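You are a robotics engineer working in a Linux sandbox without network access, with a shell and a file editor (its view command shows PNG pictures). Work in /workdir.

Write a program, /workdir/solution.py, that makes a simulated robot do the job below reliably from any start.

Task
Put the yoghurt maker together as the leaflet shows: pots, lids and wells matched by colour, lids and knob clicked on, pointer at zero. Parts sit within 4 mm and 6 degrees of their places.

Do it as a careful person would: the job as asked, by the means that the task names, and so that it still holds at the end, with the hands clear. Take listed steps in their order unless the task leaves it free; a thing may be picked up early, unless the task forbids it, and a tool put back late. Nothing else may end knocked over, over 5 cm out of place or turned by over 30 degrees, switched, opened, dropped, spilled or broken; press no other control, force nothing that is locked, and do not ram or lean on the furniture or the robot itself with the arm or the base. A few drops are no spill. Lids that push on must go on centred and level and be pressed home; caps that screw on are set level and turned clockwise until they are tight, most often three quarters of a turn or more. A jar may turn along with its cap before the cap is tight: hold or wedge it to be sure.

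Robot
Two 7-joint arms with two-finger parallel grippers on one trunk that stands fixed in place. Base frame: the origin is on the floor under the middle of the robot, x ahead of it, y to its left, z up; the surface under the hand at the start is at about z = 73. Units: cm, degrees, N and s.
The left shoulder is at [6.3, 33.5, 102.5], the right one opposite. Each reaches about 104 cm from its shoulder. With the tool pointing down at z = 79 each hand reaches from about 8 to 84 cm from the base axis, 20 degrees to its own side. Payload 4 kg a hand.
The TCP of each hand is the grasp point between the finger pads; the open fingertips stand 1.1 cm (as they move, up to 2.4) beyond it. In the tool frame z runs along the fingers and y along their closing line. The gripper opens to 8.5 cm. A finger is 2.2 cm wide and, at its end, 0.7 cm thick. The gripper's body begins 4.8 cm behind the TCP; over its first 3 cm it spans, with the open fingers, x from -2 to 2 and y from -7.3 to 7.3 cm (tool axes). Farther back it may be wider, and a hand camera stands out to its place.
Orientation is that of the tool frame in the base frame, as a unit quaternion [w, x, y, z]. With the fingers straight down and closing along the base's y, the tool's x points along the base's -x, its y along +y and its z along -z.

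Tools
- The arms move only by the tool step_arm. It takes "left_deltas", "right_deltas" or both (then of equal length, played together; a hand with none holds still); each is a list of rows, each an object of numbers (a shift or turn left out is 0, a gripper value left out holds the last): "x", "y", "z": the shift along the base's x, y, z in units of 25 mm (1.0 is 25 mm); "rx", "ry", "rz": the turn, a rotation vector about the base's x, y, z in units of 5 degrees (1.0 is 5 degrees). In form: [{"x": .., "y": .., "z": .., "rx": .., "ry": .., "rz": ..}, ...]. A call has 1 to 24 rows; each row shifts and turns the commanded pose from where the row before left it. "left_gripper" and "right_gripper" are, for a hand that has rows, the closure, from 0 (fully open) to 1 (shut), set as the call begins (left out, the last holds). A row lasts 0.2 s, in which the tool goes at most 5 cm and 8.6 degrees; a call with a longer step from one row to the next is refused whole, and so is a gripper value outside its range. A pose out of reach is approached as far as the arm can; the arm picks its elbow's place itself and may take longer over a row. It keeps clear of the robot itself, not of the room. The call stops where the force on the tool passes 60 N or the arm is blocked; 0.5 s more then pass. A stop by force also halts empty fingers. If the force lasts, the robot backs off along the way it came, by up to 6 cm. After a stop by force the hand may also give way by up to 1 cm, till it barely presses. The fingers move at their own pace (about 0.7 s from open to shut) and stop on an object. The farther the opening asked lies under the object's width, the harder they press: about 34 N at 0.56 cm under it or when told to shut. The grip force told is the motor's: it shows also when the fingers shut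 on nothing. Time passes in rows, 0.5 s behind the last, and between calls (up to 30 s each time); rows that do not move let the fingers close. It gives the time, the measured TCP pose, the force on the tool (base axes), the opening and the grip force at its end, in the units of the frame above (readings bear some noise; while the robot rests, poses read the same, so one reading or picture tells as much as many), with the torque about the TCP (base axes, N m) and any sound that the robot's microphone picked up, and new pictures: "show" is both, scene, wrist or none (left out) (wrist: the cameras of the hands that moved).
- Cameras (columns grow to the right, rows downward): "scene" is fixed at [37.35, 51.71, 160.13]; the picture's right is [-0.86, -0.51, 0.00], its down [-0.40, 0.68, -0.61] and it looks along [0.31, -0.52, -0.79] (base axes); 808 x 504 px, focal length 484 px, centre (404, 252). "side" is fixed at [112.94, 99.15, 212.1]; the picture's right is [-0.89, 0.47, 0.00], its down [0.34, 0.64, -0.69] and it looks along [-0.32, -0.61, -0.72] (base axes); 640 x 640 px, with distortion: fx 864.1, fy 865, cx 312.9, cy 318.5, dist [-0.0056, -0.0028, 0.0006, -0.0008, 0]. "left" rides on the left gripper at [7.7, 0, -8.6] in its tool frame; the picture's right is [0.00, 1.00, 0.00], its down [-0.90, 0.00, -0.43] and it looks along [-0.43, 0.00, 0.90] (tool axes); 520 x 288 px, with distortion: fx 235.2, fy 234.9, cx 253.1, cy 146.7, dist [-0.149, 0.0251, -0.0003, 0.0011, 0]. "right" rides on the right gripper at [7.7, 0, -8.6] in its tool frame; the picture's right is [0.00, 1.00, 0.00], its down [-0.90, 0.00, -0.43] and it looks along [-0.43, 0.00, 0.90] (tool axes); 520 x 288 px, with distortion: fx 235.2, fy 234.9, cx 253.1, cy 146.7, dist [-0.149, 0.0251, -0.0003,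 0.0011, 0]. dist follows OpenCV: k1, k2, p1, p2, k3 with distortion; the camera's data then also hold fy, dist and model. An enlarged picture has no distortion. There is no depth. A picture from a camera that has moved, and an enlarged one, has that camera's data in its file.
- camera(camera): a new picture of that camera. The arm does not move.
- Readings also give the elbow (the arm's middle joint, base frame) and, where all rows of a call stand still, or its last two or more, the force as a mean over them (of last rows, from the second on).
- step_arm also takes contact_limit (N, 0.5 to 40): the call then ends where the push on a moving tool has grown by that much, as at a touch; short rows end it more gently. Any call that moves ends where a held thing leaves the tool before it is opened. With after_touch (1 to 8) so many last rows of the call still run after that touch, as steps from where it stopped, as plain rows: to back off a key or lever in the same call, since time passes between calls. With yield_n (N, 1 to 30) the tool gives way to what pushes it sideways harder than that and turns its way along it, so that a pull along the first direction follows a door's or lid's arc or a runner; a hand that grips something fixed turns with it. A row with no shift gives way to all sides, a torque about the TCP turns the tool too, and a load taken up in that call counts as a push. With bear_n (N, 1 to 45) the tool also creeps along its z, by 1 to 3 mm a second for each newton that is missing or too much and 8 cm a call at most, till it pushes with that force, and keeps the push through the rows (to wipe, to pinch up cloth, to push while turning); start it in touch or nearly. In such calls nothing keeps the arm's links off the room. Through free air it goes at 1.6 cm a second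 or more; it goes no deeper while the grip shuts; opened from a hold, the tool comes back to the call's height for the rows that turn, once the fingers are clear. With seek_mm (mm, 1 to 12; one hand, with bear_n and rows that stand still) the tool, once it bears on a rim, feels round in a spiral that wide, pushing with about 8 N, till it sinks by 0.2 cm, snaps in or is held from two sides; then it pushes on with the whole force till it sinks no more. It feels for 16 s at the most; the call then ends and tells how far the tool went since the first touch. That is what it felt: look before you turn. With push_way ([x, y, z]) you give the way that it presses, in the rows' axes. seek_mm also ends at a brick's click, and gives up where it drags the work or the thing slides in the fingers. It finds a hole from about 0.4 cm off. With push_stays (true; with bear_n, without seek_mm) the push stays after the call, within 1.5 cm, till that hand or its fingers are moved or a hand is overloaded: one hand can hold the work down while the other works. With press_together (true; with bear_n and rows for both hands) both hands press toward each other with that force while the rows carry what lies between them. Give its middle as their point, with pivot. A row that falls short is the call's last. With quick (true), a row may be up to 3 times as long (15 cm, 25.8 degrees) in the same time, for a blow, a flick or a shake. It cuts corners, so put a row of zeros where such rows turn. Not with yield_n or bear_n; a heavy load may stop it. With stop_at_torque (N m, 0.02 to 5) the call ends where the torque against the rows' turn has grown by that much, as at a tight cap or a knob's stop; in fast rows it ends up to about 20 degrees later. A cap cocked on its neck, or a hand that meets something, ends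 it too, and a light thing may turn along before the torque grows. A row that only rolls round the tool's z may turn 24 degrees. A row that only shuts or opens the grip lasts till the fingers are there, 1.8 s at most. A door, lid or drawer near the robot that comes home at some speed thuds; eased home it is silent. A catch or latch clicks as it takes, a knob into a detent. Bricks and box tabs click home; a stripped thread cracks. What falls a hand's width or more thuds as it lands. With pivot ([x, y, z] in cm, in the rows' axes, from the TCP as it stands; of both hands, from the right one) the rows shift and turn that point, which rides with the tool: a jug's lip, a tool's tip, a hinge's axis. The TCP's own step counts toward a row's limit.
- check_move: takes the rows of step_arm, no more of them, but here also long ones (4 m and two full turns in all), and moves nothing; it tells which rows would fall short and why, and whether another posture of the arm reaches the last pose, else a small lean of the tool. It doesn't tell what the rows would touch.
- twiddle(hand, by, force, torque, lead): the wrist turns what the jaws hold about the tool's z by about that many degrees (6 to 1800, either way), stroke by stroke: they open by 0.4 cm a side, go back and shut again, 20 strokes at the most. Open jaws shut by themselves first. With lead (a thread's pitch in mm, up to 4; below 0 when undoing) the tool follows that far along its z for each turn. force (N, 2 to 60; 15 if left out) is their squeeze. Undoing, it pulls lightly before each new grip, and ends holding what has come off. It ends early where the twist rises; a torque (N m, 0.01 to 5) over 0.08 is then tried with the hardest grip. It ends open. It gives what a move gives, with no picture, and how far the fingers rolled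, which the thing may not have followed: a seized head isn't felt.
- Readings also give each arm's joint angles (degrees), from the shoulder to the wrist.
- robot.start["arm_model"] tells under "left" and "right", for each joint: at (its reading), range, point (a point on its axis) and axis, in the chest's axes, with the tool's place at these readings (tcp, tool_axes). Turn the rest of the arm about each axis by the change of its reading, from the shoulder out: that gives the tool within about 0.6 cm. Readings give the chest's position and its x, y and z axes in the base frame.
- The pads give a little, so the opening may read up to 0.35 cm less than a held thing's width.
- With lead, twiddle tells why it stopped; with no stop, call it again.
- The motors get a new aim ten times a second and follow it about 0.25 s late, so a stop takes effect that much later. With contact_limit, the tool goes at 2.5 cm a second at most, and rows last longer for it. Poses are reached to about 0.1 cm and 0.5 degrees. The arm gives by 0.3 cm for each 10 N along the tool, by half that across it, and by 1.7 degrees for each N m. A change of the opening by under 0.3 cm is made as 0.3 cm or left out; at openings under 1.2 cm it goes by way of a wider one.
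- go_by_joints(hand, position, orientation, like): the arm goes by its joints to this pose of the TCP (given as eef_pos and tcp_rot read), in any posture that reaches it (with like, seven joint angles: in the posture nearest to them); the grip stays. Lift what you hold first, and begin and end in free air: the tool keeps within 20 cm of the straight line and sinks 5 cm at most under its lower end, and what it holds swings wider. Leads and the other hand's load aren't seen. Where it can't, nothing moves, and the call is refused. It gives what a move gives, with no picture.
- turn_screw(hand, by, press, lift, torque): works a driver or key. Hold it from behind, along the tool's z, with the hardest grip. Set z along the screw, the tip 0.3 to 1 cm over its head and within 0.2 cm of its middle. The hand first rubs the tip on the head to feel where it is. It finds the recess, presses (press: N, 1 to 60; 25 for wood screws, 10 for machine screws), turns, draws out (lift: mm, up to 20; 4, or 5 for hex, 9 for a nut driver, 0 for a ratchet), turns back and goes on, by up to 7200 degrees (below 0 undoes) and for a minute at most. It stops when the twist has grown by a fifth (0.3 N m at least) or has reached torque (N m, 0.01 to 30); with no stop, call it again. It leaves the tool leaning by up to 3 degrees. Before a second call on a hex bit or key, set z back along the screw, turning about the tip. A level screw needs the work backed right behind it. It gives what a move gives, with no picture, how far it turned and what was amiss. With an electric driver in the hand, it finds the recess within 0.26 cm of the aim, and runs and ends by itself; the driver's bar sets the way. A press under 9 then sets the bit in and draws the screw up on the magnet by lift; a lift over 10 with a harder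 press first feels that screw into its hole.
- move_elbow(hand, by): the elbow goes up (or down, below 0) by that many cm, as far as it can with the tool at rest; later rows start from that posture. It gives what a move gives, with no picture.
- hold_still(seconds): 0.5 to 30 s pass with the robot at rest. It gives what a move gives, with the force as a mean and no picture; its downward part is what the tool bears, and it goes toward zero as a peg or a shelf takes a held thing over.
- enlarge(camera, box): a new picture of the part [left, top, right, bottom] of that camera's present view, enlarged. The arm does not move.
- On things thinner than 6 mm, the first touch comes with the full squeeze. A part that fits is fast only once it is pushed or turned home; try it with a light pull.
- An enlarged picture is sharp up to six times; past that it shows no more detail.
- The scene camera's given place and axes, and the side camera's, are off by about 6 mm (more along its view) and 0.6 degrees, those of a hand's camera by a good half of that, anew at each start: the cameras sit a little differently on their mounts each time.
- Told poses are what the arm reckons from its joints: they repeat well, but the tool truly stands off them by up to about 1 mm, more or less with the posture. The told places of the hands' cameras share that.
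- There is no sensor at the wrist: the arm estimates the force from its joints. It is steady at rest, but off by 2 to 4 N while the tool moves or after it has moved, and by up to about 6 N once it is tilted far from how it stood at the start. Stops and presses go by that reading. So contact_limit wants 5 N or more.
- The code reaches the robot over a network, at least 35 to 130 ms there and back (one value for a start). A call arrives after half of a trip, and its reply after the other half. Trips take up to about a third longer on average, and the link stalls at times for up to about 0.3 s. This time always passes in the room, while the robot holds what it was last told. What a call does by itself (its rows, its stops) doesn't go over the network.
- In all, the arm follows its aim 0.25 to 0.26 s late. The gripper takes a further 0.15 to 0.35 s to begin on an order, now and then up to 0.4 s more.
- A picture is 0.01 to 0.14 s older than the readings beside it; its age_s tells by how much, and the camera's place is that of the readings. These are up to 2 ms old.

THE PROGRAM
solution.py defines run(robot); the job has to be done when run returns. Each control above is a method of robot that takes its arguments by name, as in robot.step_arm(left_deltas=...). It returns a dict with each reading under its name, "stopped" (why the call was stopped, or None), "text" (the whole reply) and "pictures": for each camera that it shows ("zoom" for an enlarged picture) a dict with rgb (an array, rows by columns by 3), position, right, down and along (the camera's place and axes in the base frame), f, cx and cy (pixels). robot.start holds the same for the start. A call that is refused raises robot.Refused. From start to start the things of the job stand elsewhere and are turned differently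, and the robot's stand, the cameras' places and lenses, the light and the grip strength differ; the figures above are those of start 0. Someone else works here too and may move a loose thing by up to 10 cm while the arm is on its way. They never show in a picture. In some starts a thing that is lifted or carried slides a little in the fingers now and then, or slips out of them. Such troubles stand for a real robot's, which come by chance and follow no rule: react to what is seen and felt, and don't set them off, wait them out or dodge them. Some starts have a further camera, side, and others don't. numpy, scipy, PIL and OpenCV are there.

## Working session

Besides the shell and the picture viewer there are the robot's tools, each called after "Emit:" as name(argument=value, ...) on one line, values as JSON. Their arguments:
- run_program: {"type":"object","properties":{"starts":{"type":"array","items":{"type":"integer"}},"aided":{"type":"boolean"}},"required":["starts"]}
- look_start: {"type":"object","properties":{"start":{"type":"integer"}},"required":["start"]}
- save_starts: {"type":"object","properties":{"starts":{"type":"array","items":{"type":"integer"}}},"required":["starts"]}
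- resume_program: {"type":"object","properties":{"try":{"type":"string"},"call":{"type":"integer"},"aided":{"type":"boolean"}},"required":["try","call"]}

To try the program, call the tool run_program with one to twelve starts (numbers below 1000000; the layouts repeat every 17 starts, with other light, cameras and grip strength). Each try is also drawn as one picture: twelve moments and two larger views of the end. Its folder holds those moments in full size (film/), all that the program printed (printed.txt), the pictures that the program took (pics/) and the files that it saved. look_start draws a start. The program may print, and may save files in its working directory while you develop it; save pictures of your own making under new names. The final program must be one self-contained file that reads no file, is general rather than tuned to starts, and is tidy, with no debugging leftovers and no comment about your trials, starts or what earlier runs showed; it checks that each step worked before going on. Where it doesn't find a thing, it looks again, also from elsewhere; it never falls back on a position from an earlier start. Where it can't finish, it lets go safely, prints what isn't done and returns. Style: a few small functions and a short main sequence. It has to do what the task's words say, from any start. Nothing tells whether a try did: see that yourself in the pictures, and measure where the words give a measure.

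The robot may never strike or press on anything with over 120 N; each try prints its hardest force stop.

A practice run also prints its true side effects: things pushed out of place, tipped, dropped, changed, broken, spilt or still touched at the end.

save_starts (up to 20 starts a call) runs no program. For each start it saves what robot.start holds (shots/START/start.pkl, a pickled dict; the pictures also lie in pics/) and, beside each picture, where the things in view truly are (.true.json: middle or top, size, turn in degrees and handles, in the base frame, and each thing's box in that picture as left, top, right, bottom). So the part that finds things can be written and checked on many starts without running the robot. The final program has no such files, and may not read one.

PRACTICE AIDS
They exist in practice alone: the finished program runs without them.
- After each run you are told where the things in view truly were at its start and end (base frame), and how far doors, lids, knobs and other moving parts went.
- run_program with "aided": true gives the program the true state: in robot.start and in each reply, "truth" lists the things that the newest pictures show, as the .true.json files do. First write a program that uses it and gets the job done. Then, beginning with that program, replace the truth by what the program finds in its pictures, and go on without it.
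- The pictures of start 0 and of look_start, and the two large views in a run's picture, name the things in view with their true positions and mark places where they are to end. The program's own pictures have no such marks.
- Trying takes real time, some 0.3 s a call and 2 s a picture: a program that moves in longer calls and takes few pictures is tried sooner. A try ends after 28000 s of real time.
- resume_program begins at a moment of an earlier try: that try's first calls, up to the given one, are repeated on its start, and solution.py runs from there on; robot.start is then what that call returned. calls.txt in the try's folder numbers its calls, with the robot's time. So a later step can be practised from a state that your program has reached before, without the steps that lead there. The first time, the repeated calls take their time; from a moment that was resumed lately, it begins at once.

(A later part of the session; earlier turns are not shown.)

View /tmp/m0.png

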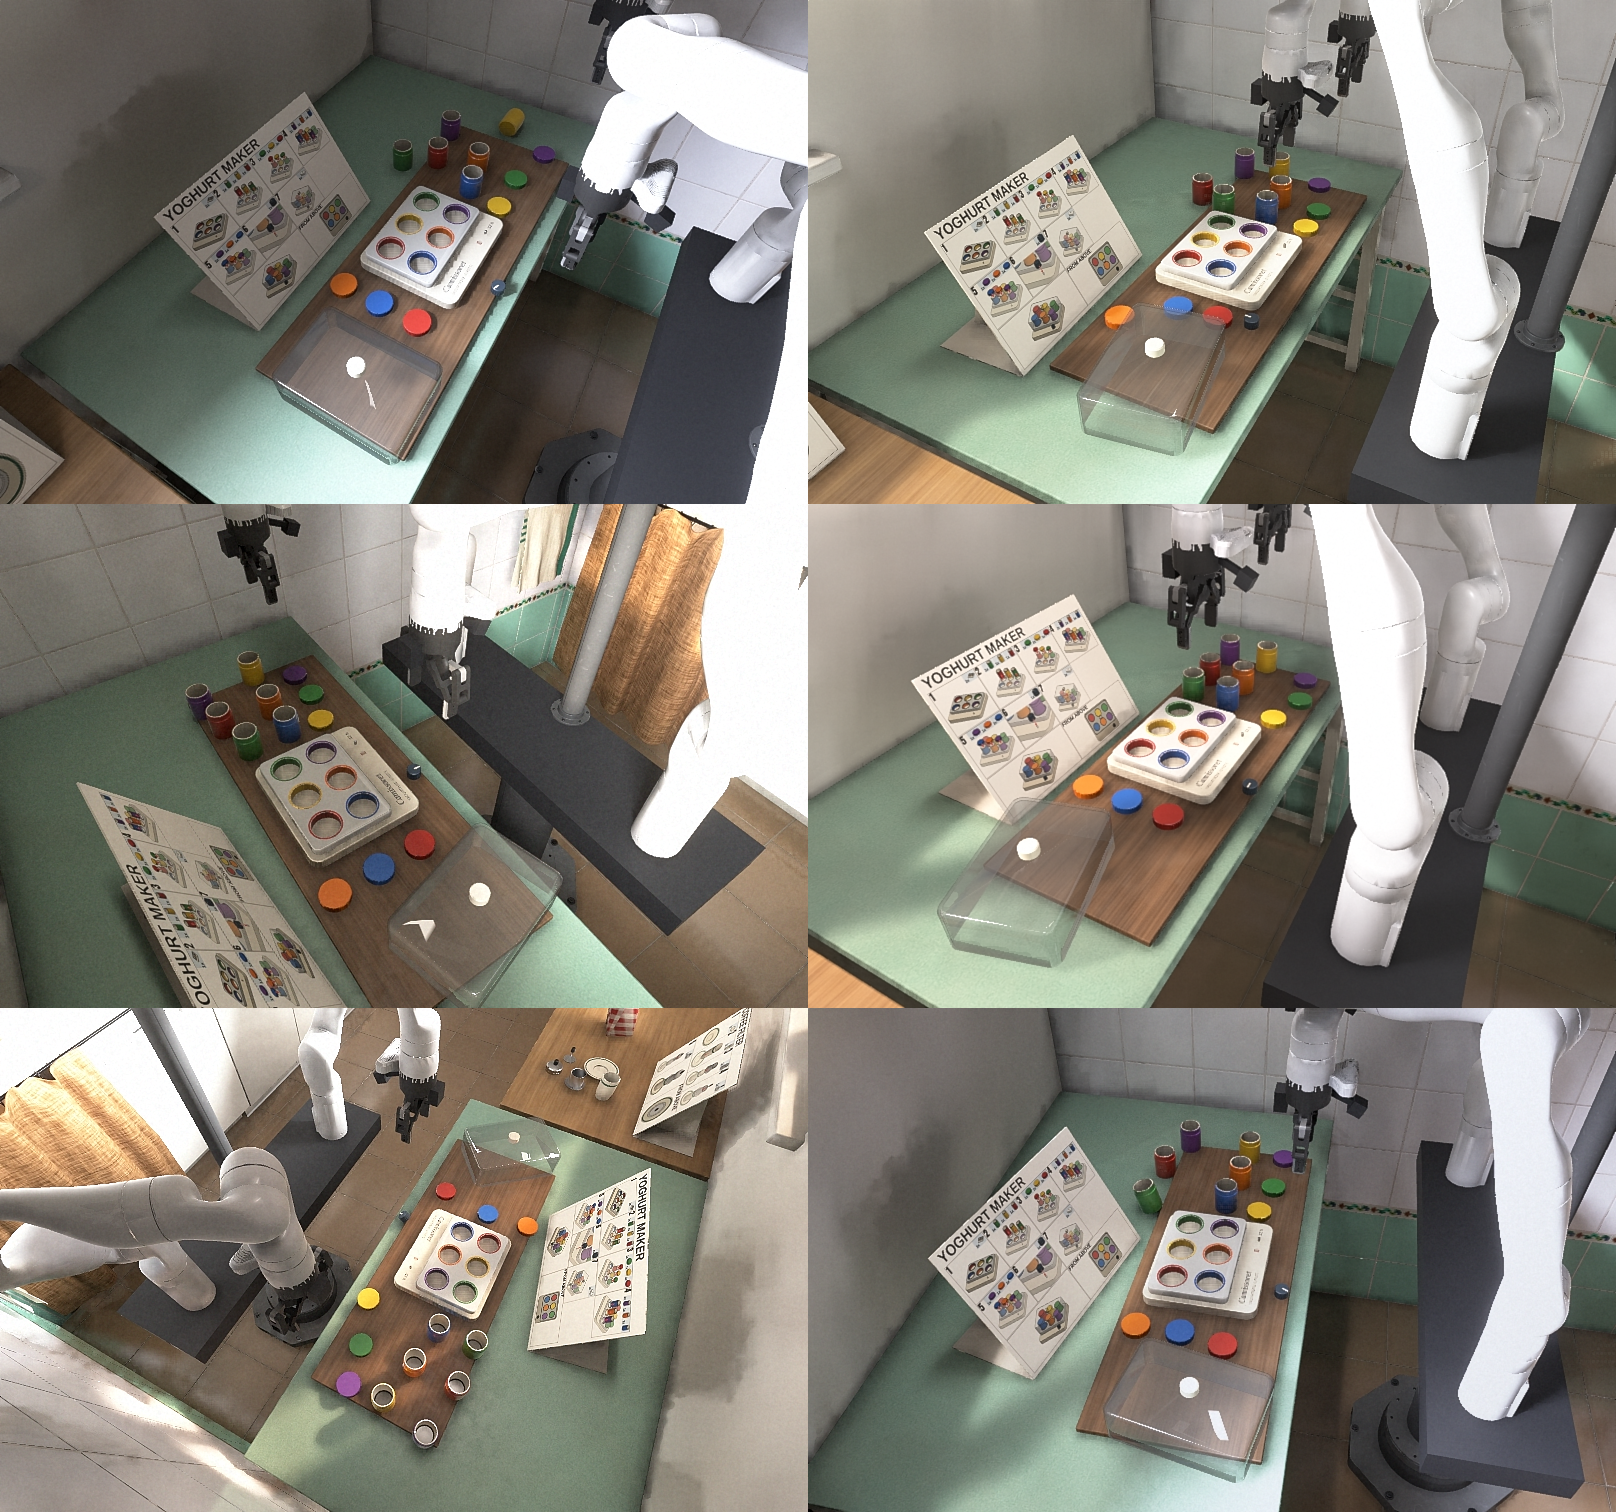

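View /tmp/m1.png

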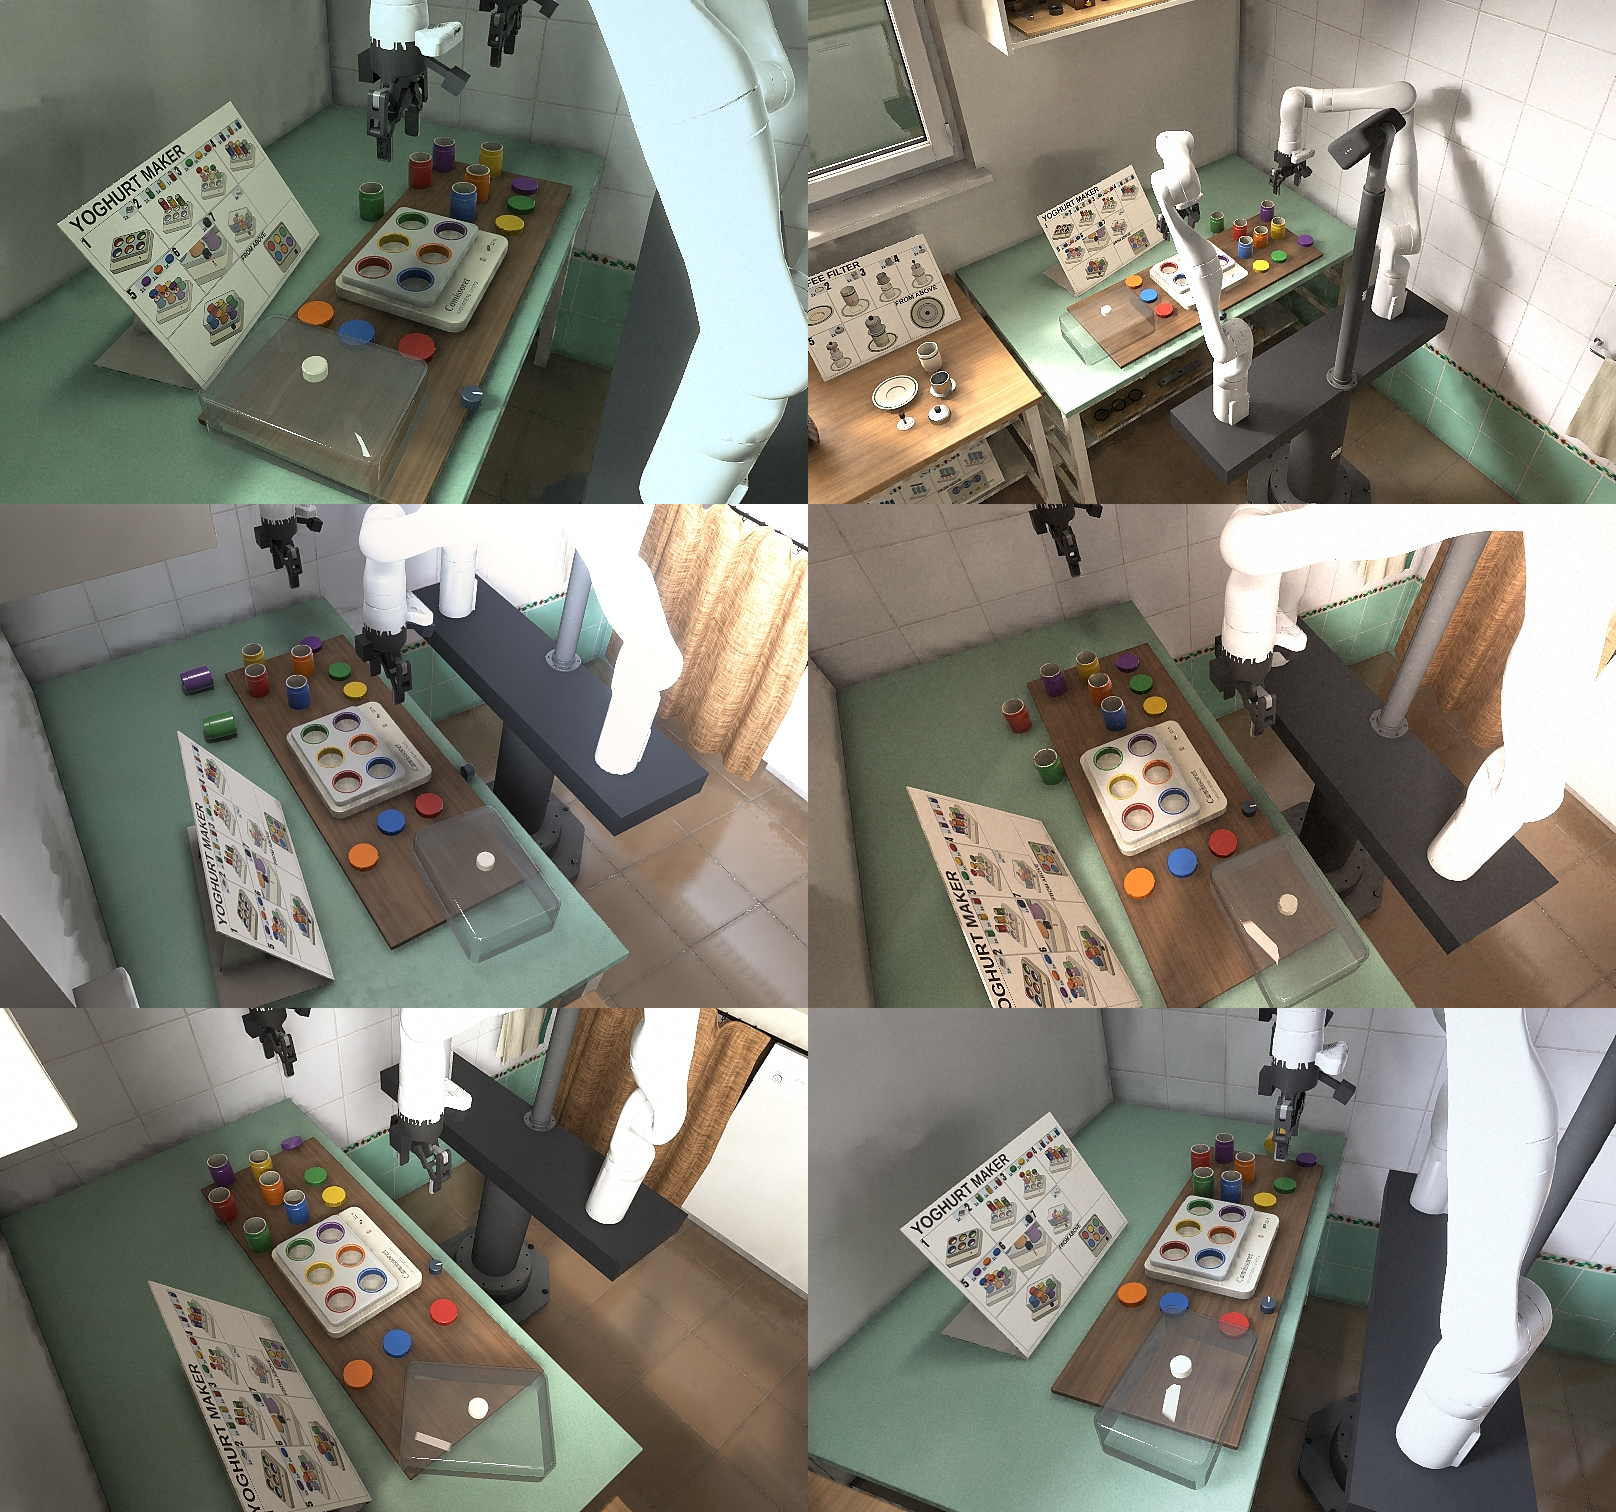

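View /tmp/m2.png

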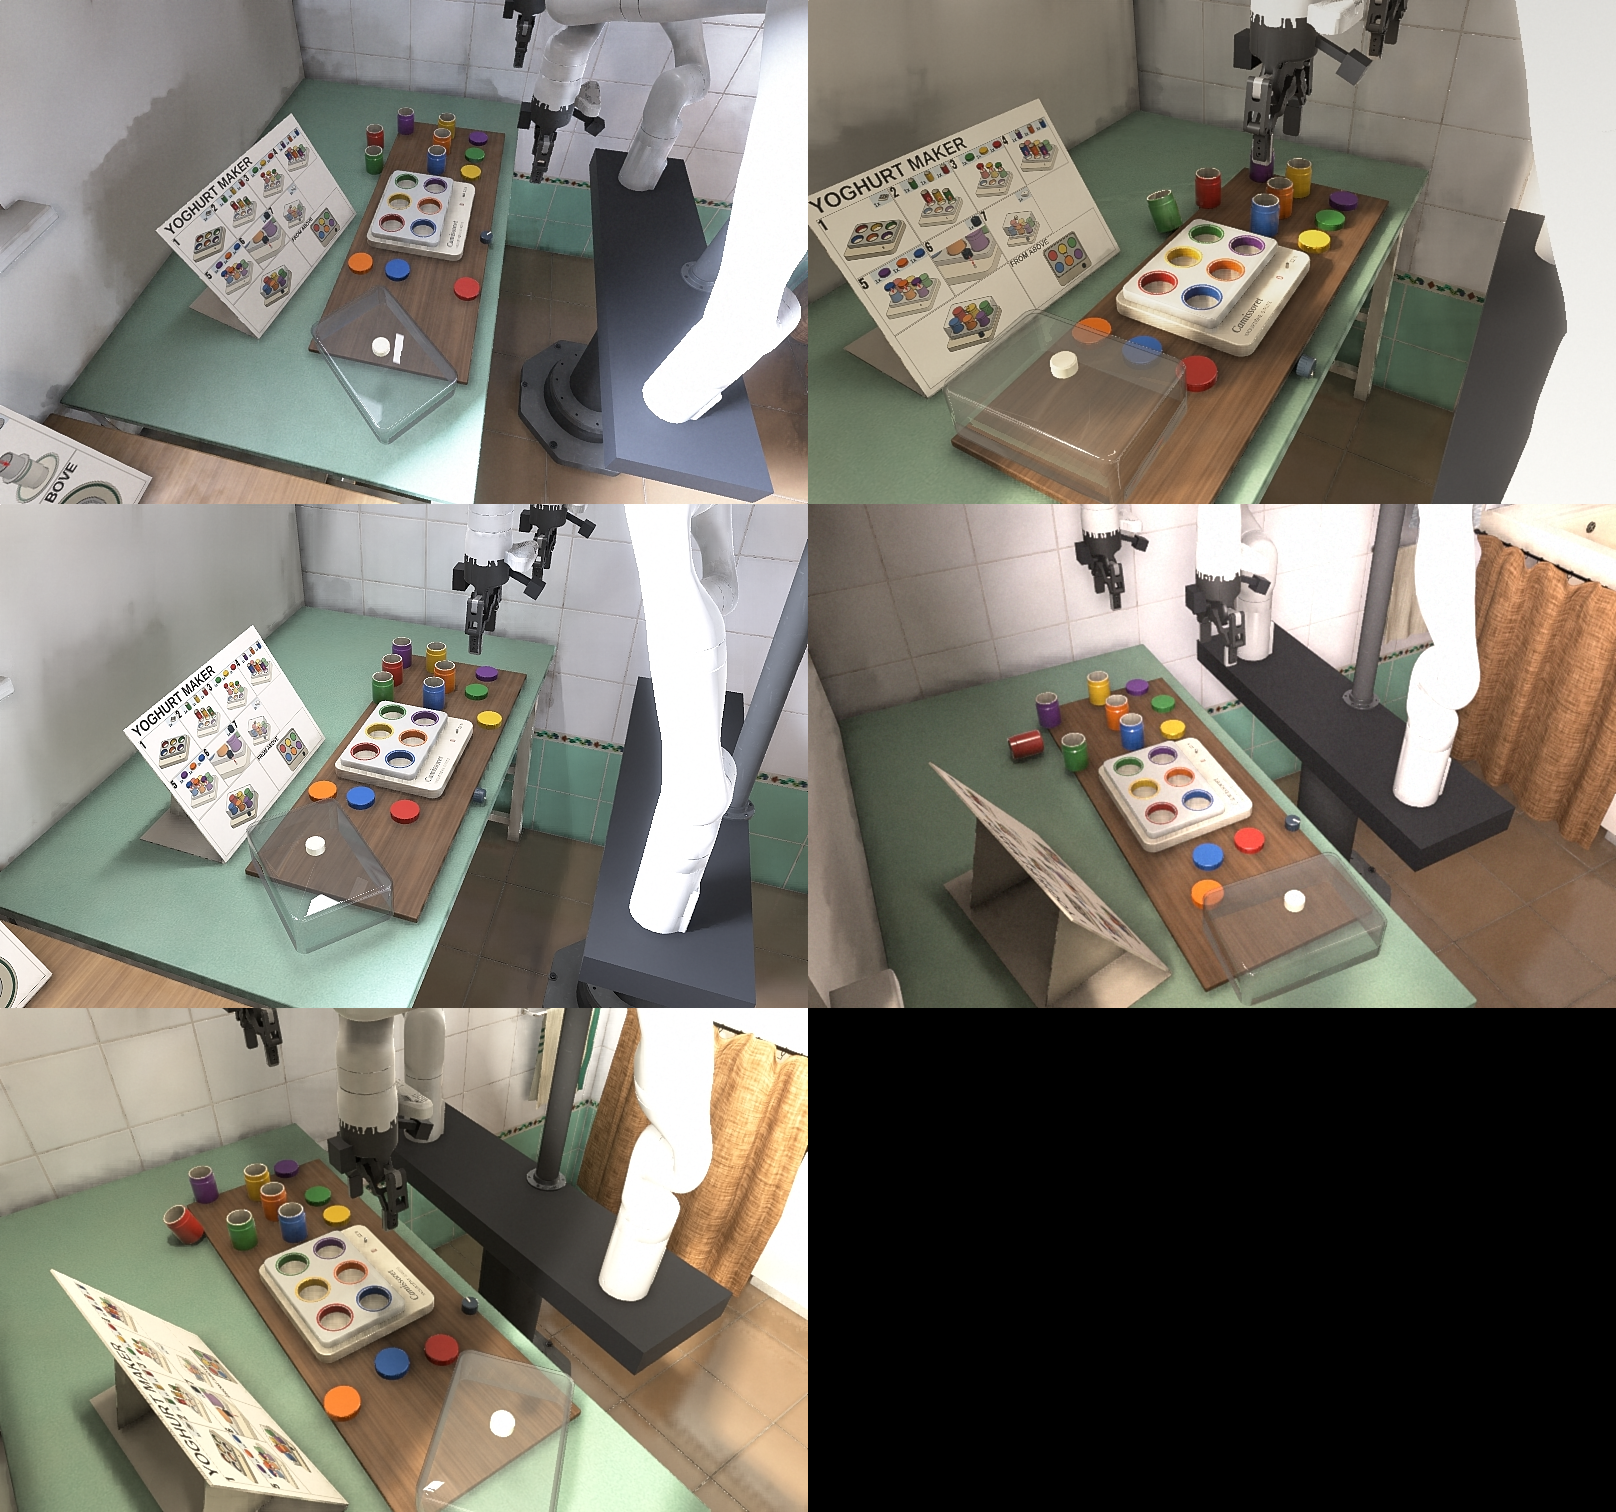

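```bash
cd /workdir; python -c "
import json,glob
for i in range(17):
    T={}
    for f in sorted(glob.glob(f'shots/{i}/pics/*.true.json')):
        for t in json.load(open(f))['things']:
            T[(t['name'],tuple(t['centre']))]=t
    print('==',i)
    out={}
    for k,t in sorted(T.items()):
        if 'yoghurt' in k[0] or k[0] in('pot lid','clear cover','timer knob'):
            out.setdefault(k[0],[]).append('%s y%d t%d'%(t['centre'],t['yaw'],t['tilt']) if k[0] not in ('pot lid','yoghurt pot') or t['tilt']>1 else str(t['centre']))
        else: out.setdefault('other',[]).append(k[0])
    for k,v in out.items():
        if k!='other': print(' ',k[-6:],'; '.join(v).replace(', ',','))
"
```

```text
== 0
   cover [61.7,26.8,79.7] y-180 t0
  ot lid [55.4,-51.4,75.2]; [58.0,-27.8,75.2]; [58.2,-38.7,75.2]; [59.4,9.7,75.2]; [68.3,9.7,75.2]; [77.2,9.7,75.2]
  r knob [48.8,-6.1,75.4] y-111 t0
  r base [66.1,-9.5,76.7] y-90 t0
   board [65.0,-9.5,73.7] y-90 t0
  rt pot [66.5,-29.5,77.9]; [67.9,-59.3,75.7] y-180 t90; [68.7,-38.1,77.9]; [78.6,-34.9,77.9]; [80.9,-46.6,77.9]; [86.8,-31.1,76.4]
== 1
   cover [51.1,44.9,79.7] y-80 t0
  ot lid [46.5,-23.0,75.2]; [46.5,-14.5,75.2]; [50.1,23.9,75.2]; [50.8,-35.6,75.2]; [58.3,24.7,75.2]; [66.9,32.3,75.2]
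  r knob [43.8,22.1,75.4] y178 t0
  r base [56.1,5.5,76.7] y-90 t0
   board [55.0,5.5,73.7] y-90 t0
  rt pot [56.5,-23.0,77.9]; [56.5,-14.5,77.9]; [61.8,-35.1,77.9]; [66.8,-12.6,77.9]; [70.8,-33.1,77.9]; [75.3,-18.0,76.4]
== 2
   cover [45.4,26.4,79.7] y15 t0
  ot lid [41.5,-46.5,75.2]; [41.5,-38.0,75.2]; [43.8,-29.1,75.2]; [44.4,9.7,75.2]; [53.3,9.7,75.2]; [62.2,9.7,75.2]
  r knob [35.3,-5.0,75.4] y-8 t0
  r base [51.1,-9.5,76.7] y-90 t0
   board [50.0,-9.5,73.7] y-90 t0
  rt pot [50.2,-51.4,77.9]; [51.5,-38.0,77.9]; [51.5,-29.5,77.9]; [60.5,-29.5,77.9]; [62.7,-38.6,77.9]; [64.2,-46.8,77.9]
== 3
   cover [54.3,48.3,79.7] y106 t0
  ot lid [36.9,-23.8,75.2]; [39.1,-33.4,75.2]; [39.5,-13.7,75.2]; [44.4,24.7,75.2]; [53.3,24.7,75.2]; [62.2,24.7,75.2]
  r knob [34.5,10.4,75.4] y-87 t0
  r base [51.1,5.5,76.7] y-90 t0
   board [50.0,5.5,73.7] y-90 t0
  rt pot [50.6,-35.6,77.9]; [51.5,-23.0,77.9]; [51.5,-14.5,77.9]; [60.5,-23.0,77.9]; [60.5,-14.5,77.9]; [60.7,-34.8,77.9]
== 4
   cover [60.7,47.1,79.7] y40 t0
  ot lid [46.1,-14.1,75.2]; [49.2,26.5,75.2]; [50.4,-25.4,75.2]; [52.6,-34.8,75.2]; [63.3,24.7,75.2]; [74.8,25.9,75.2]
  r knob [42.3,13.2,74.7] y-30 t42
  r base [61.1,5.5,76.7] y-90 t0
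   board [60.0,5.5,73.7] y-90 t0
  rt pot [61.4,-34.1,77.9]; [64.0,-23.9,77.9]; [65.4,-13.8,77.9]; [72.9,-36.5,77.9]; [74.8,-13.5,77.9]; [74.9,-24.1,77.9]
== 5
   cover [57.0,47.6,79.7] y-10 t0
  ot lid [50.5,-30.0,75.2]; [51.5,-18.0,75.2]; [53.6,-8.5,75.2]; [54.5,31.3,75.2]; [63.3,29.7,75.2]; [72.2,29.7,75.2]
  r knob [45.2,15.3,75.4] y-26 t0
  r base [61.1,10.5,76.7] y-90 t0
   board [60.0,10.5,73.7] y-90 t0
  rt pot [59.2,-29.1,77.9]; [59.8,-18.6,77.9]; [61.5,-9.5,77.9]; [74.9,-31.2,77.9]; [79.2,-21.4,76.4]; [79.8,-7.2,76.9] y123 t15
== 6
   cover [51.2,41.3,79.7] y-178 t0
  ot lid [41.5,-23.0,75.2]; [41.5,-14.5,75.2]; [43.0,-31.2,75.2]; [44.4,24.7,75.2]; [54.1,25.9,75.2]; [62.2,24.7,75.2]
  r knob [33.6,30.1,75.4] y17 t0
  r base [51.1,5.5,76.7] y-90 t0
   board [50.0,5.5,73.7] y-90 t0
  rt pot [51.5,-23.0,77.9]; [51.5,-14.5,77.9]; [52.3,-34.9,77.9]; [63.0,-32.7,77.9]; [64.8,-23.2,77.9]; [69.5,-8.9,76.4]
== 7
   cover [52.7,43.6,79.7] y89 t0
  ot lid [46.5,-23.0,75.2]; [46.5,-14.5,75.2]; [47.3,-36.9,75.2]; [49.4,24.7,75.2]; [58.3,24.7,75.2]; [67.2,24.7,75.2]
  r knob [36.7,11.2,74.5] y-92 t90
  r base [56.1,5.5,76.7] y-90 t0
   board [55.0,5.5,73.7] y-90 t0
  rt pot [55.4,-14.9,77.9]; [56.5,-31.5,77.9]; [56.5,-23.0,77.9]; [64.5,-20.1,77.9]; [67.0,-35.7,77.9]; [74.9,-17.6,76.4]
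== 8
   cover [51.2,46.6,79.7] y85 t0
  ot lid [46.5,-23.0,75.2]; [46.5,-14.5,75.2]; [48.2,-36.4,75.2]; [49.4,24.7,75.2]; [58.3,24.7,75.2]; [67.1,29.5,75.2]
  r knob [36.7,20.0,74.5] y-90 t90
  r base [56.1,5.5,76.7] y-90 t0
   board [55.0,5.5,73.7] y-90 t0
  rt pot [54.1,-27.9,77.9]; [59.7,-18.0,77.9]; [64.3,-34.3,77.9]; [66.5,-26.6,77.9]; [78.5,-37.1,75.7] y87 t90; [79.0,-18.9,75.7] y-98 t90
== 9
   cover [42.6,28.3,79.7] y-92 t0
  ot lid [41.5,-46.5,75.2]; [41.5,-38.0,75.2]; [41.5,-29.5,75.2]; [44.4,9.7,75.2]; [53.3,9.7,75.2]; [62.2,9.7,75.2]
  r knob [35.9,5.4,75.4] y-15 t0
  r base [51.1,-9.5,76.7] y-90 t0
   board [50.0,-9.5,73.7] y-90 t0
  rt pot [51.5,-46.5,77.9]; [51.5,-38.0,77.9]; [51.5,-29.5,77.9]; [60.5,-46.5,77.9]; [69.2,-23.1,76.4]; [71.4,-40.6,76.4]
== 10
   cover [67.1,53.1,79.7] y139 t0
  ot lid [54.9,-33.3,74.9] y167 t27; [56.1,31.8,75.2]; [56.5,-18.0,75.2]; [56.5,-9.5,75.2]; [68.1,31.8,75.2]; [78.0,32.6,75.2]
  r knob [50.3,22.1,75.4] y-24 t0
  r base [66.1,10.5,76.7] y-90 t0
   board [65.0,10.5,73.7] y-90 t0
  rt pot [66.5,-26.5,77.9]; [66.5,-9.5,77.9]; [68.0,-18.3,77.9]; [75.2,-31.3,77.9]; [77.6,-7.4,77.9]; [79.8,-20.5,77.9]
== 11
   cover [44.2,38.6,79.7] y86 t0
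  ot lid [38.5,-42.4,75.2]; [40.7,21.1,75.2]; [41.5,-28.0,75.2]; [44.8,-19.6,75.2]; [53.3,19.7,75.2]; [62.2,19.7,75.2]
  r knob [35.8,14.3,75.4] y100 t0
  r base [51.1,0.5,76.7] y-90 t0
   board [50.0,0.5,73.7] y-90 t0
  rt pot [48.8,-49.5,75.7] y176 t90; [52.6,-28.7,77.9]; [53.3,-18.9,77.9]; [60.3,-18.4,77.9]; [60.5,-36.5,77.9]; [64.8,-28.9,77.9]
== 12
   cover [60.2,39.4,79.6] y-41 t6
  ot lid [46.9,16.5,75.2]; [51.5,-41.5,75.2]; [51.5,-33.0,75.2]; [51.5,-24.5,75.2]; [63.3,14.7,75.2]; [72.2,14.7,75.2]
  r knob [44.4,-0.2,75.4] y52 t0
  r base [61.1,-4.5,76.7] y-90 t0
   board [60.0,-4.5,73.7] y-90 t0
  rt pot [61.5,-41.5,77.9]; [61.5,-33.0,77.9]; [61.5,-24.5,77.9]; [74.3,-41.6,77.9]; [79.2,-22.4,76.4]; [81.8,-33.0,76.4]
== 13
   cover [59.9,38.5,79.7] y-178 t0
  ot lid [46.5,-31.5,75.2]; [46.5,-23.0,75.2]; [46.5,-14.5,75.2]; [49.4,24.7,75.2]; [58.3,24.7,75.2]; [67.2,24.7,75.2]
  r knob [36.6,15.7,74.5] y-91 t90
  r base [56.1,5.5,76.7] y-90 t0
   board [55.0,5.5,73.7] y-90 t0
  rt pot [56.5,-31.5,77.9]; [56.5,-14.5,77.9]; [56.7,-21.8,77.9]; [65.9,-34.3,77.9]; [70.9,-19.1,77.9]; [74.7,-8.5,77.0] y73 t20
== 14
   cover [62.0,47.2,79.7] y138 t0
  ot lid [47.0,-12.1,75.2]; [53.1,-32.7,75.2]; [53.2,-23.2,75.2]; [54.4,24.7,75.2]; [64.2,23.8,75.2]; [72.2,24.7,75.2]
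  r knob [42.1,14.2,74.5] y86 t90
  r base [61.1,5.5,76.7] y-90 t0
   board [60.0,5.5,73.7] y-90 t0
  rt pot [61.5,-23.0,77.9]; [61.5,-14.5,77.9]; [66.5,-31.7,77.9]; [73.9,-12.8,77.9]; [74.9,-21.8,77.9]; [75.8,-31.2,77.9]
== 15
   cover [49.7,51.8,79.7] y-5 t0
  ot lid [39.0,-20.1,75.2]; [41.5,-9.5,75.2]; [41.6,-29.9,75.2]; [44.4,29.7,75.2]; [53.3,29.7,75.2]; [57.6,37.6,75.2]
  r knob [34.6,29.7,75.4] y-61 t0
  r base [51.1,10.5,76.7] y-90 t0
   board [50.0,10.5,73.7] y-90 t0
  rt pot [51.5,-29.8,77.9]; [51.5,-18.0,77.9]; [51.5,-9.5,77.9]; [65.2,-8.5,77.9]; [65.3,-26.5,77.9]; [73.2,-19.1,75.7] y89 t90
== 16
   cover [50.1,47.2,79.7] y38 t0
  ot lid [41.5,-23.0,75.2]; [41.5,-14.5,75.2]; [42.5,-36.7,75.2]; [44.8,27.0,75.2]; [53.3,24.7,75.2]; [63.9,26.8,75.2]
  r knob [34.6,21.9,75.4] y85 t0
  r base [51.1,5.5,76.7] y-90 t0
   board [50.0,5.5,73.7] y-90 t0
  rt pot [51.5,-31.5,77.9]; [51.5,-23.0,77.9]; [51.5,-14.5,77.9]; [60.9,-18.1,77.9]; [61.7,-37.4,77.9]; [69.8,-27.7,77.0] y-127 t19
```

```bash
cd /workdir; cat > solution.py <<'E'
import numpy as np
from PIL import Image
def run(robot):
    print([m for m in dir(robot) if not m.startswith('_')])
    for i,box in enumerate([(0,90,160,250),(130,90,310,250),(30,220,190,400),(150,200,310,380),(340,215,520,360)]):
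        r=robot.enlarge(camera='scene',box=list(box))
        p=r['pictures']['zoom']
        print({k:(v if k!='rgb' else v.shape) for k,v in p.items()}, r['text'])
        Image.fromarray(p['rgb']).save(f'z{i}.png')
    r=robot.enlarge(camera='left',box=[200,120,400,260])
    p=r['pictures']['zoom']
    print({k:(v if k!='rgb' else v.shape) for k,v in p.items()}, r['text'])
E
```

```text
(no output)
```

Emit:
run_program(starts=[13], aided=true)

```text
start 13: the program ran to its end; ended at 2 s after 6 calls; force stops 0; side effects: none; picture: runs/002_start13/film.png
truly, at the start (base frame, cm): yoghurt pot middle [70.9, -19.1, 77.9], turned 122.0 degrees; yoghurt pot middle [56.5, -31.5, 77.9], turned -90.0 degrees; yoghurt pot middle [74.7, -8.5, 77.0], turned 73.0 degrees; yoghurt pot middle [56.5, -14.5, 77.9], turned -90.0 degrees; yoghurt pot middle [56.7, -21.8, 77.9], turned -18.0 degrees; yoghurt pot middle [65.9, -34.3, 77.9], turned 117.0 degrees; clear cover middle [59.9, 38.5, 79.7], turned -178.0 degrees; pot lid middle [49.4, 24.7, 75.2], turned -90.0 degrees; pot lid middle [46.5, -14.5, 75.2], turned -90.0 degrees; pot lid middle [46.5, -23.0, 75.2], turned -90.0 degrees; pot lid middle [58.3, 24.7, 75.2], turned -90.0 degrees; pot lid middle [67.2, 24.7, 75.2], turned -90.0 degrees; pot lid middle [46.5, -31.5, 75.2], turned -90.0 degrees; timer knob middle [36.6, 15.7, 74.5], turned -91.0 degrees; yoghurt maker base middle [56.1, 5.5, 76.7], turned -90.0 degrees; yoghurt maker board middle [55.0, 5.5, 73.7], turned -90.0 degrees
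truly, at the end (base frame, cm): yoghurt pot middle [70.9, -19.1, 77.9], turned 122.0 degrees; yoghurt pot middle [56.5, -31.5, 77.9], turned -90.0 degrees; yoghurt pot middle [74.7, -8.5, 77.0], turned 73.0 degrees; yoghurt pot middle [56.5, -14.5, 77.9], turned -90.0 degrees; yoghurt pot middle [56.7, -21.8, 77.9], turned -18.0 degrees; yoghurt pot middle [65.9, -34.3, 77.9], turned 117.0 degrees; clear cover middle [59.9, 38.5, 79.7], turned -178.0 degrees; pot lid middle [49.4, 24.7, 75.2], turned -90.0 degrees; pot lid middle [46.5, -14.5, 75.2], turned -90.0 degrees; pot lid middle [46.5, -23.0, 75.2], turned -90.0 degrees; pot lid middle [58.3, 24.7, 75.2], turned -90.0 degrees; pot lid middle [67.2, 24.7, 75.2], turned -90.0 degrees; pot lid middle [46.5, -31.5, 75.2], turned -90.0 degrees; timer knob middle [36.6, 15.7, 74.5], turned -91.0 degrees; yoghurt maker base middle [56.1, 5.5, 76.7], turned -90.0 degrees; yoghurt maker board middle [55.0, 5.5, 73.7], turned -90.0 degrees
['Refused', 'start']
{'position': array([ 18.13,  79.17, 137.72]), 'right': array([-0.8846, -0.4664,  0.    ]), 'down': array([-0.2613,  0.4955, -0.8284]), 'along': array([ 0.3863, -0.7327, -0.5602]), 'f': 1974.8, 'cx': 1272.6, 'cy': 510.3, 'age_s': 0.048, 'rgb': (504, 808, 3)} 3.15 times; it has an f, cx and cy of its own
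{'position': array([ 18.13,  79.17, 137.72]), 'right': array([-0.8846, -0.4664,  0.    ]), 'down': array([-0.2613,  0.4955, -0.8284]), 'along': array([ 0.3863, -0.7327, -0.5602]), 'f': 1974.8, 'cx': 983.6, 'cy': 510.3, 'age_s': 0.037, 'rgb': (504, 808, 3)} 3.15 times; it has an f, cx and cy of its own
{'position': array([ 18.13,  79.17, 137.72]), 'right': array([-0.8846, -0.4664,  0.    ]), 'down': array([-0.2613,  0.4955, -0.8284]), 'along': array([ 0.3863, -0.7327, -0.5602]), 'f': 1755.4, 'cx': 1131.2, 'cy': 89.6, 'age_s': 0.022, 'rgb': (504, 808, 3)} 2.80 times; it has an f, cx and cy of its own
{'position': array([ 18.13,  79.17, 137.72]), 'right': array([-0.8846, -0.4664,  0.    ]), 'down': array([-0.2613,  0.4955, -0.8284]), 'along': array([ 0.3863, -0.7327, -0.5602]), 'f': 1755.4, 'cx': 891.2, 'cy': 145.6, 'age_s': 0.045, 'rgb': (504, 808, 3)} 2.80 times; it has an f, cx and cy of its own
{'position': array([ 18.13,  79.17, 137.72]), 'right': array([-0.8846, -0.4664,  0.    ]), 'down': array([-0.2613,  0.4955, -0.8284]), 'along': array([ 0.3863, -0.7327, -0.5602]), 'f': 2179.1, 'cx': 313.6, 'cy': 128.6, 'age_s': 0.033, 'rgb': (504, 808, 3)} 3.48 times; it has an f, cx and cy of its own
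{'position': array([ 36.15,  13.83, 115.51]), 'right': array([-9.e-04,  1.e+00,  5.e-04]), 'down': array([9.028e-01, 5.000e-04, 4.301e-01]), 'along': array([ 4.301e-01,  8.000e-04, -9.028e-01]), 'f': 440.2, 'cx': 159.8, 'cy': 53.3, 'age_s': 0.023, 'rgb': (289, 520, 3)} 1.87 times; it has an f, cx and cy of its own
```

```bash
cd /workdir; ls -R runs | head -50; cat runs/002_start13/calls.txt; python -c "
from PIL import Image
import glob
fs=sorted(glob.glob('runs/002_start13/**/z*.png',recursive=True)); print(fs)
W=Image.new('RGB',(808*2,504*2))
for j,f in enumerate(fs[:4]): W.paste(Image.open(f),((j%2)*808,(j//2)*504))
W.save('/tmp/m.png')
"
```

```text
runs:
002_start13

runs/002_start13:
calls.txt
film
film.png
pics
printed.txt
solution.py
z0.png
z1.png
z2.png
z3.png
z4.png

runs/002_start13/film:
00_0s.png
01_0s.png
02_0s.png
03_0s.png
04_0s.png
05_0s.png
06_2s.png
07_2s.png
08_2s.png
09_2s.png
10_2s.png
11_2s.png

runs/002_start13/pics:
000_left.json
000_left.png
000_right.json
000_right.png
000_scene.json
000_scene.png
000_side.json
000_side.png
001_zoom.json
001_zoom.png
002_zoom.json
002_zoom.png
003_zoom.json
003_zoom.png
004_zoom.json
004_zoom.png
005_zoom.json
005_zoom.png
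006_zoom.json
1 0.1 s enlarge
2 0.4 s enlarge
3 0.7 s enlarge
4 1.0 s enlarge
5 1.3 s enlarge
6 1.6 s enlarge
['runs/002_start13/z0.png', 'runs/002_start13/z1.png', 'runs/002_start13/z2.png', 'runs/002_start13/z3.png', 'runs/002_start13/z4.png']
```

View /tmp/m.png

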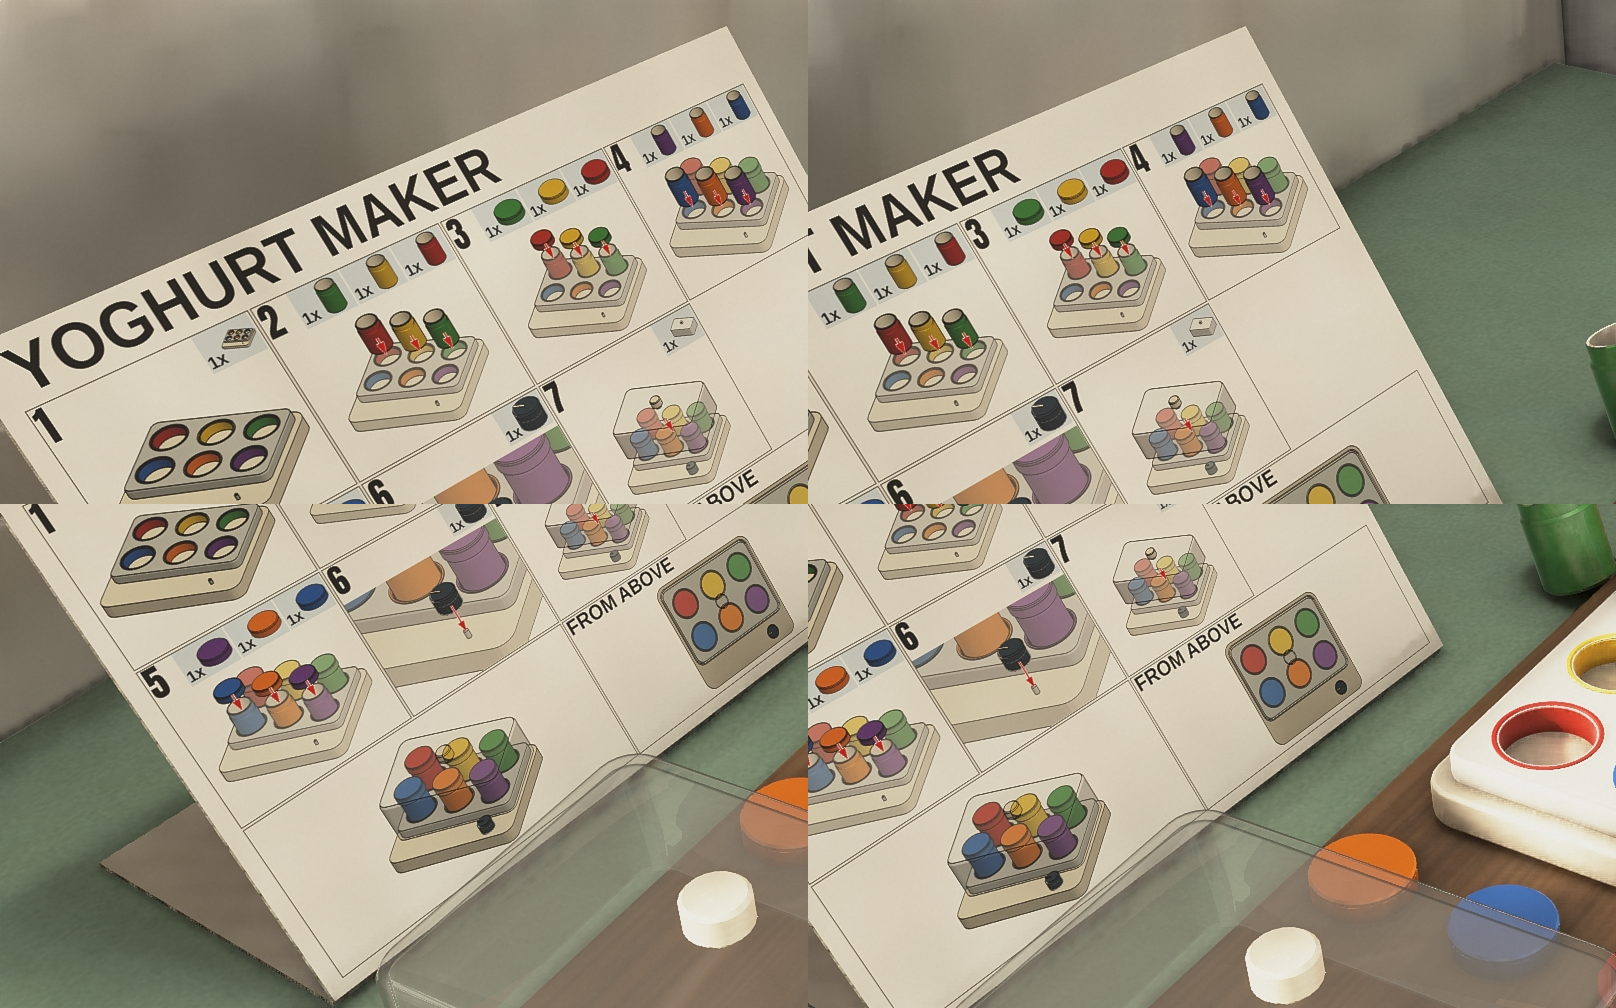

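View /workdir/runs/002_start13/film.png

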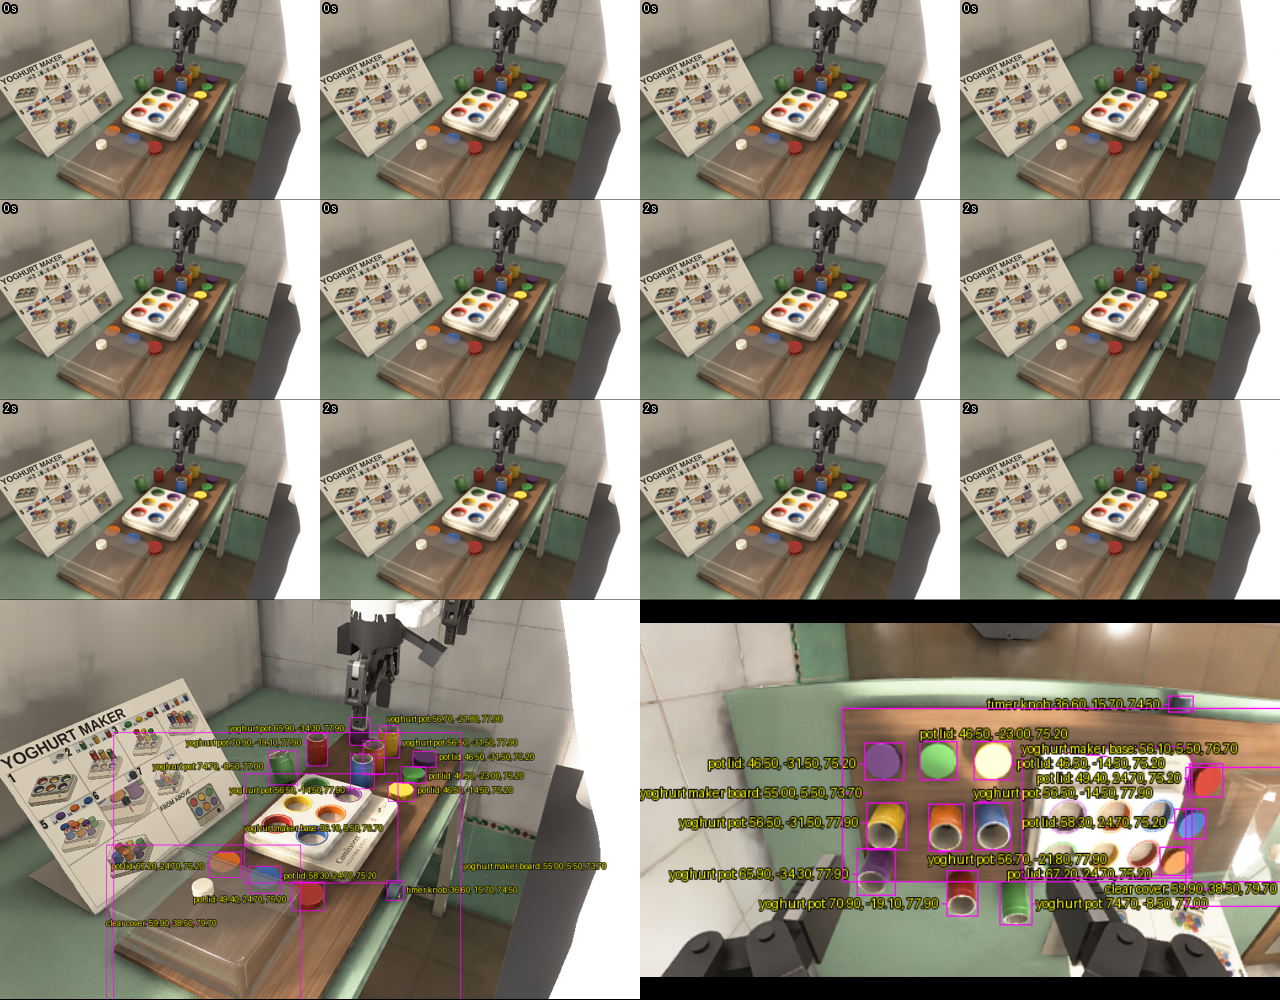

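```bash
cd /workdir; python -c "
from PIL import Image
Image.open('runs/002_start13/z4.png').resize((1212,756),Image.LANCZOS).save('/tmp/m.png')"
mkdir -p dev; cat > dev/mv.py <<'E'
import numpy as np, pickle
from scipy.spatial.transform import Rotation as Rot
from PIL import Image
def R_of(q): return Rot.from_quat([q[1],q[2],q[3],q[0]]).as_matrix()
DOWN=np.diag([-1.,1,-1])
def rz(a): return Rot.from_euler('z',a,degrees=True).as_matrix()
def ry(a): return Rot.from_euler('y',a,degrees=True).as_matrix()
def rx(a): return Rot.from_euler('x',a,degrees=True).as_matrix()
class Arm:
    def __init__(s,robot,name):
        s.robot,s.name=robot,name; s.upd(robot.start)
    def upd(s,r):
        s.r=r; s.p=np.array(r[s.name+'_eef_pos']); s.R=R_of(r[s.name+'_tcp_rot'])
    def go(s,p=None,R=None,step=4.0,grip=None,**kw):
        p=s.p if p is None else np.array(p,float); R=s.R if R is None else R
        d=p-s.p; w=Rot.from_matrix(R@s.R.T).as_rotvec(degrees=True)
        n=max(1,int(np.ceil(max(np.linalg.norm(d)/step,np.linalg.norm(w)/8))))
        row=dict(zip('x y z rx ry rz'.split(),[float(v) for v in np.r_[d/2.5,w/5]/n]))
        while n>0:
            a={s.name+'_deltas':[row]*min(n,24)}
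            if grip is not None: a[s.name+'_gripper']=grip
            r=s.robot.step_arm(**a,**kw); n-=24
            s.upd(r)
            if r['stopped']: break
        return r
def keep(r,name):
    for c,p in r['pictures'].items():
        Image.fromarray(p['rgb']).save(f'{name}_{c}.png'); pickle.dump(p,open(f'{name}_{c}.pkl','wb'))
E
cat dev/mv.py > solution.py; cat >> solution.py <<'E'
def run(robot):
    L,Rr=Arm(robot,'left'),Arm(robot,'right')
    r=Rr.go([45,-35,110],DOWN)
    r=L.go([47,0,88],DOWN,show='wrist'); print(r['text']); keep(r,'a')
    keep(robot.enlarge(camera='left',box=[170,80,340,210]),'a2')
    r=L.go([36.6,15.7,84],DOWN,show='wrist'); print(r['text']); keep(r,'b')
    keep(robot.enlarge(camera='left',box=[170,80,340,210]),'b2')
    r=L.go([46,15.7,84],rz(180)@DOWN@ry(0)) if 0 else None
    r=L.go([36.6,15.7,86],rz(-90)@DOWN,show='wrist'); print(r['text']); keep(r,'c')
    keep(robot.enlarge(camera='left',box=[170,80,340,210]),'c2')
    r=L.go([56,5,95],DOWN,show='wrist'); print(r['text']); keep(r,'d')
    r=L.go([60,38,100],DOWN,show='wrist'); print(r['text']); keep(r,'e')
    r=L.go([60,15,105],DOWN)
    keep(robot.enlarge(camera='scene',box=[440,230,540,300]),'f')
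    keep(robot.enlarge(camera='scene',box=[230,225,300,285]),'g')
    keep(robot.enlarge(camera='scene',box=[120,210,200,290]),'h')
    r=Rr.go([56,-22,90],DOWN,show='wrist'); print(r['text']); keep(r,'i')
E
```

```text
(no output)
```

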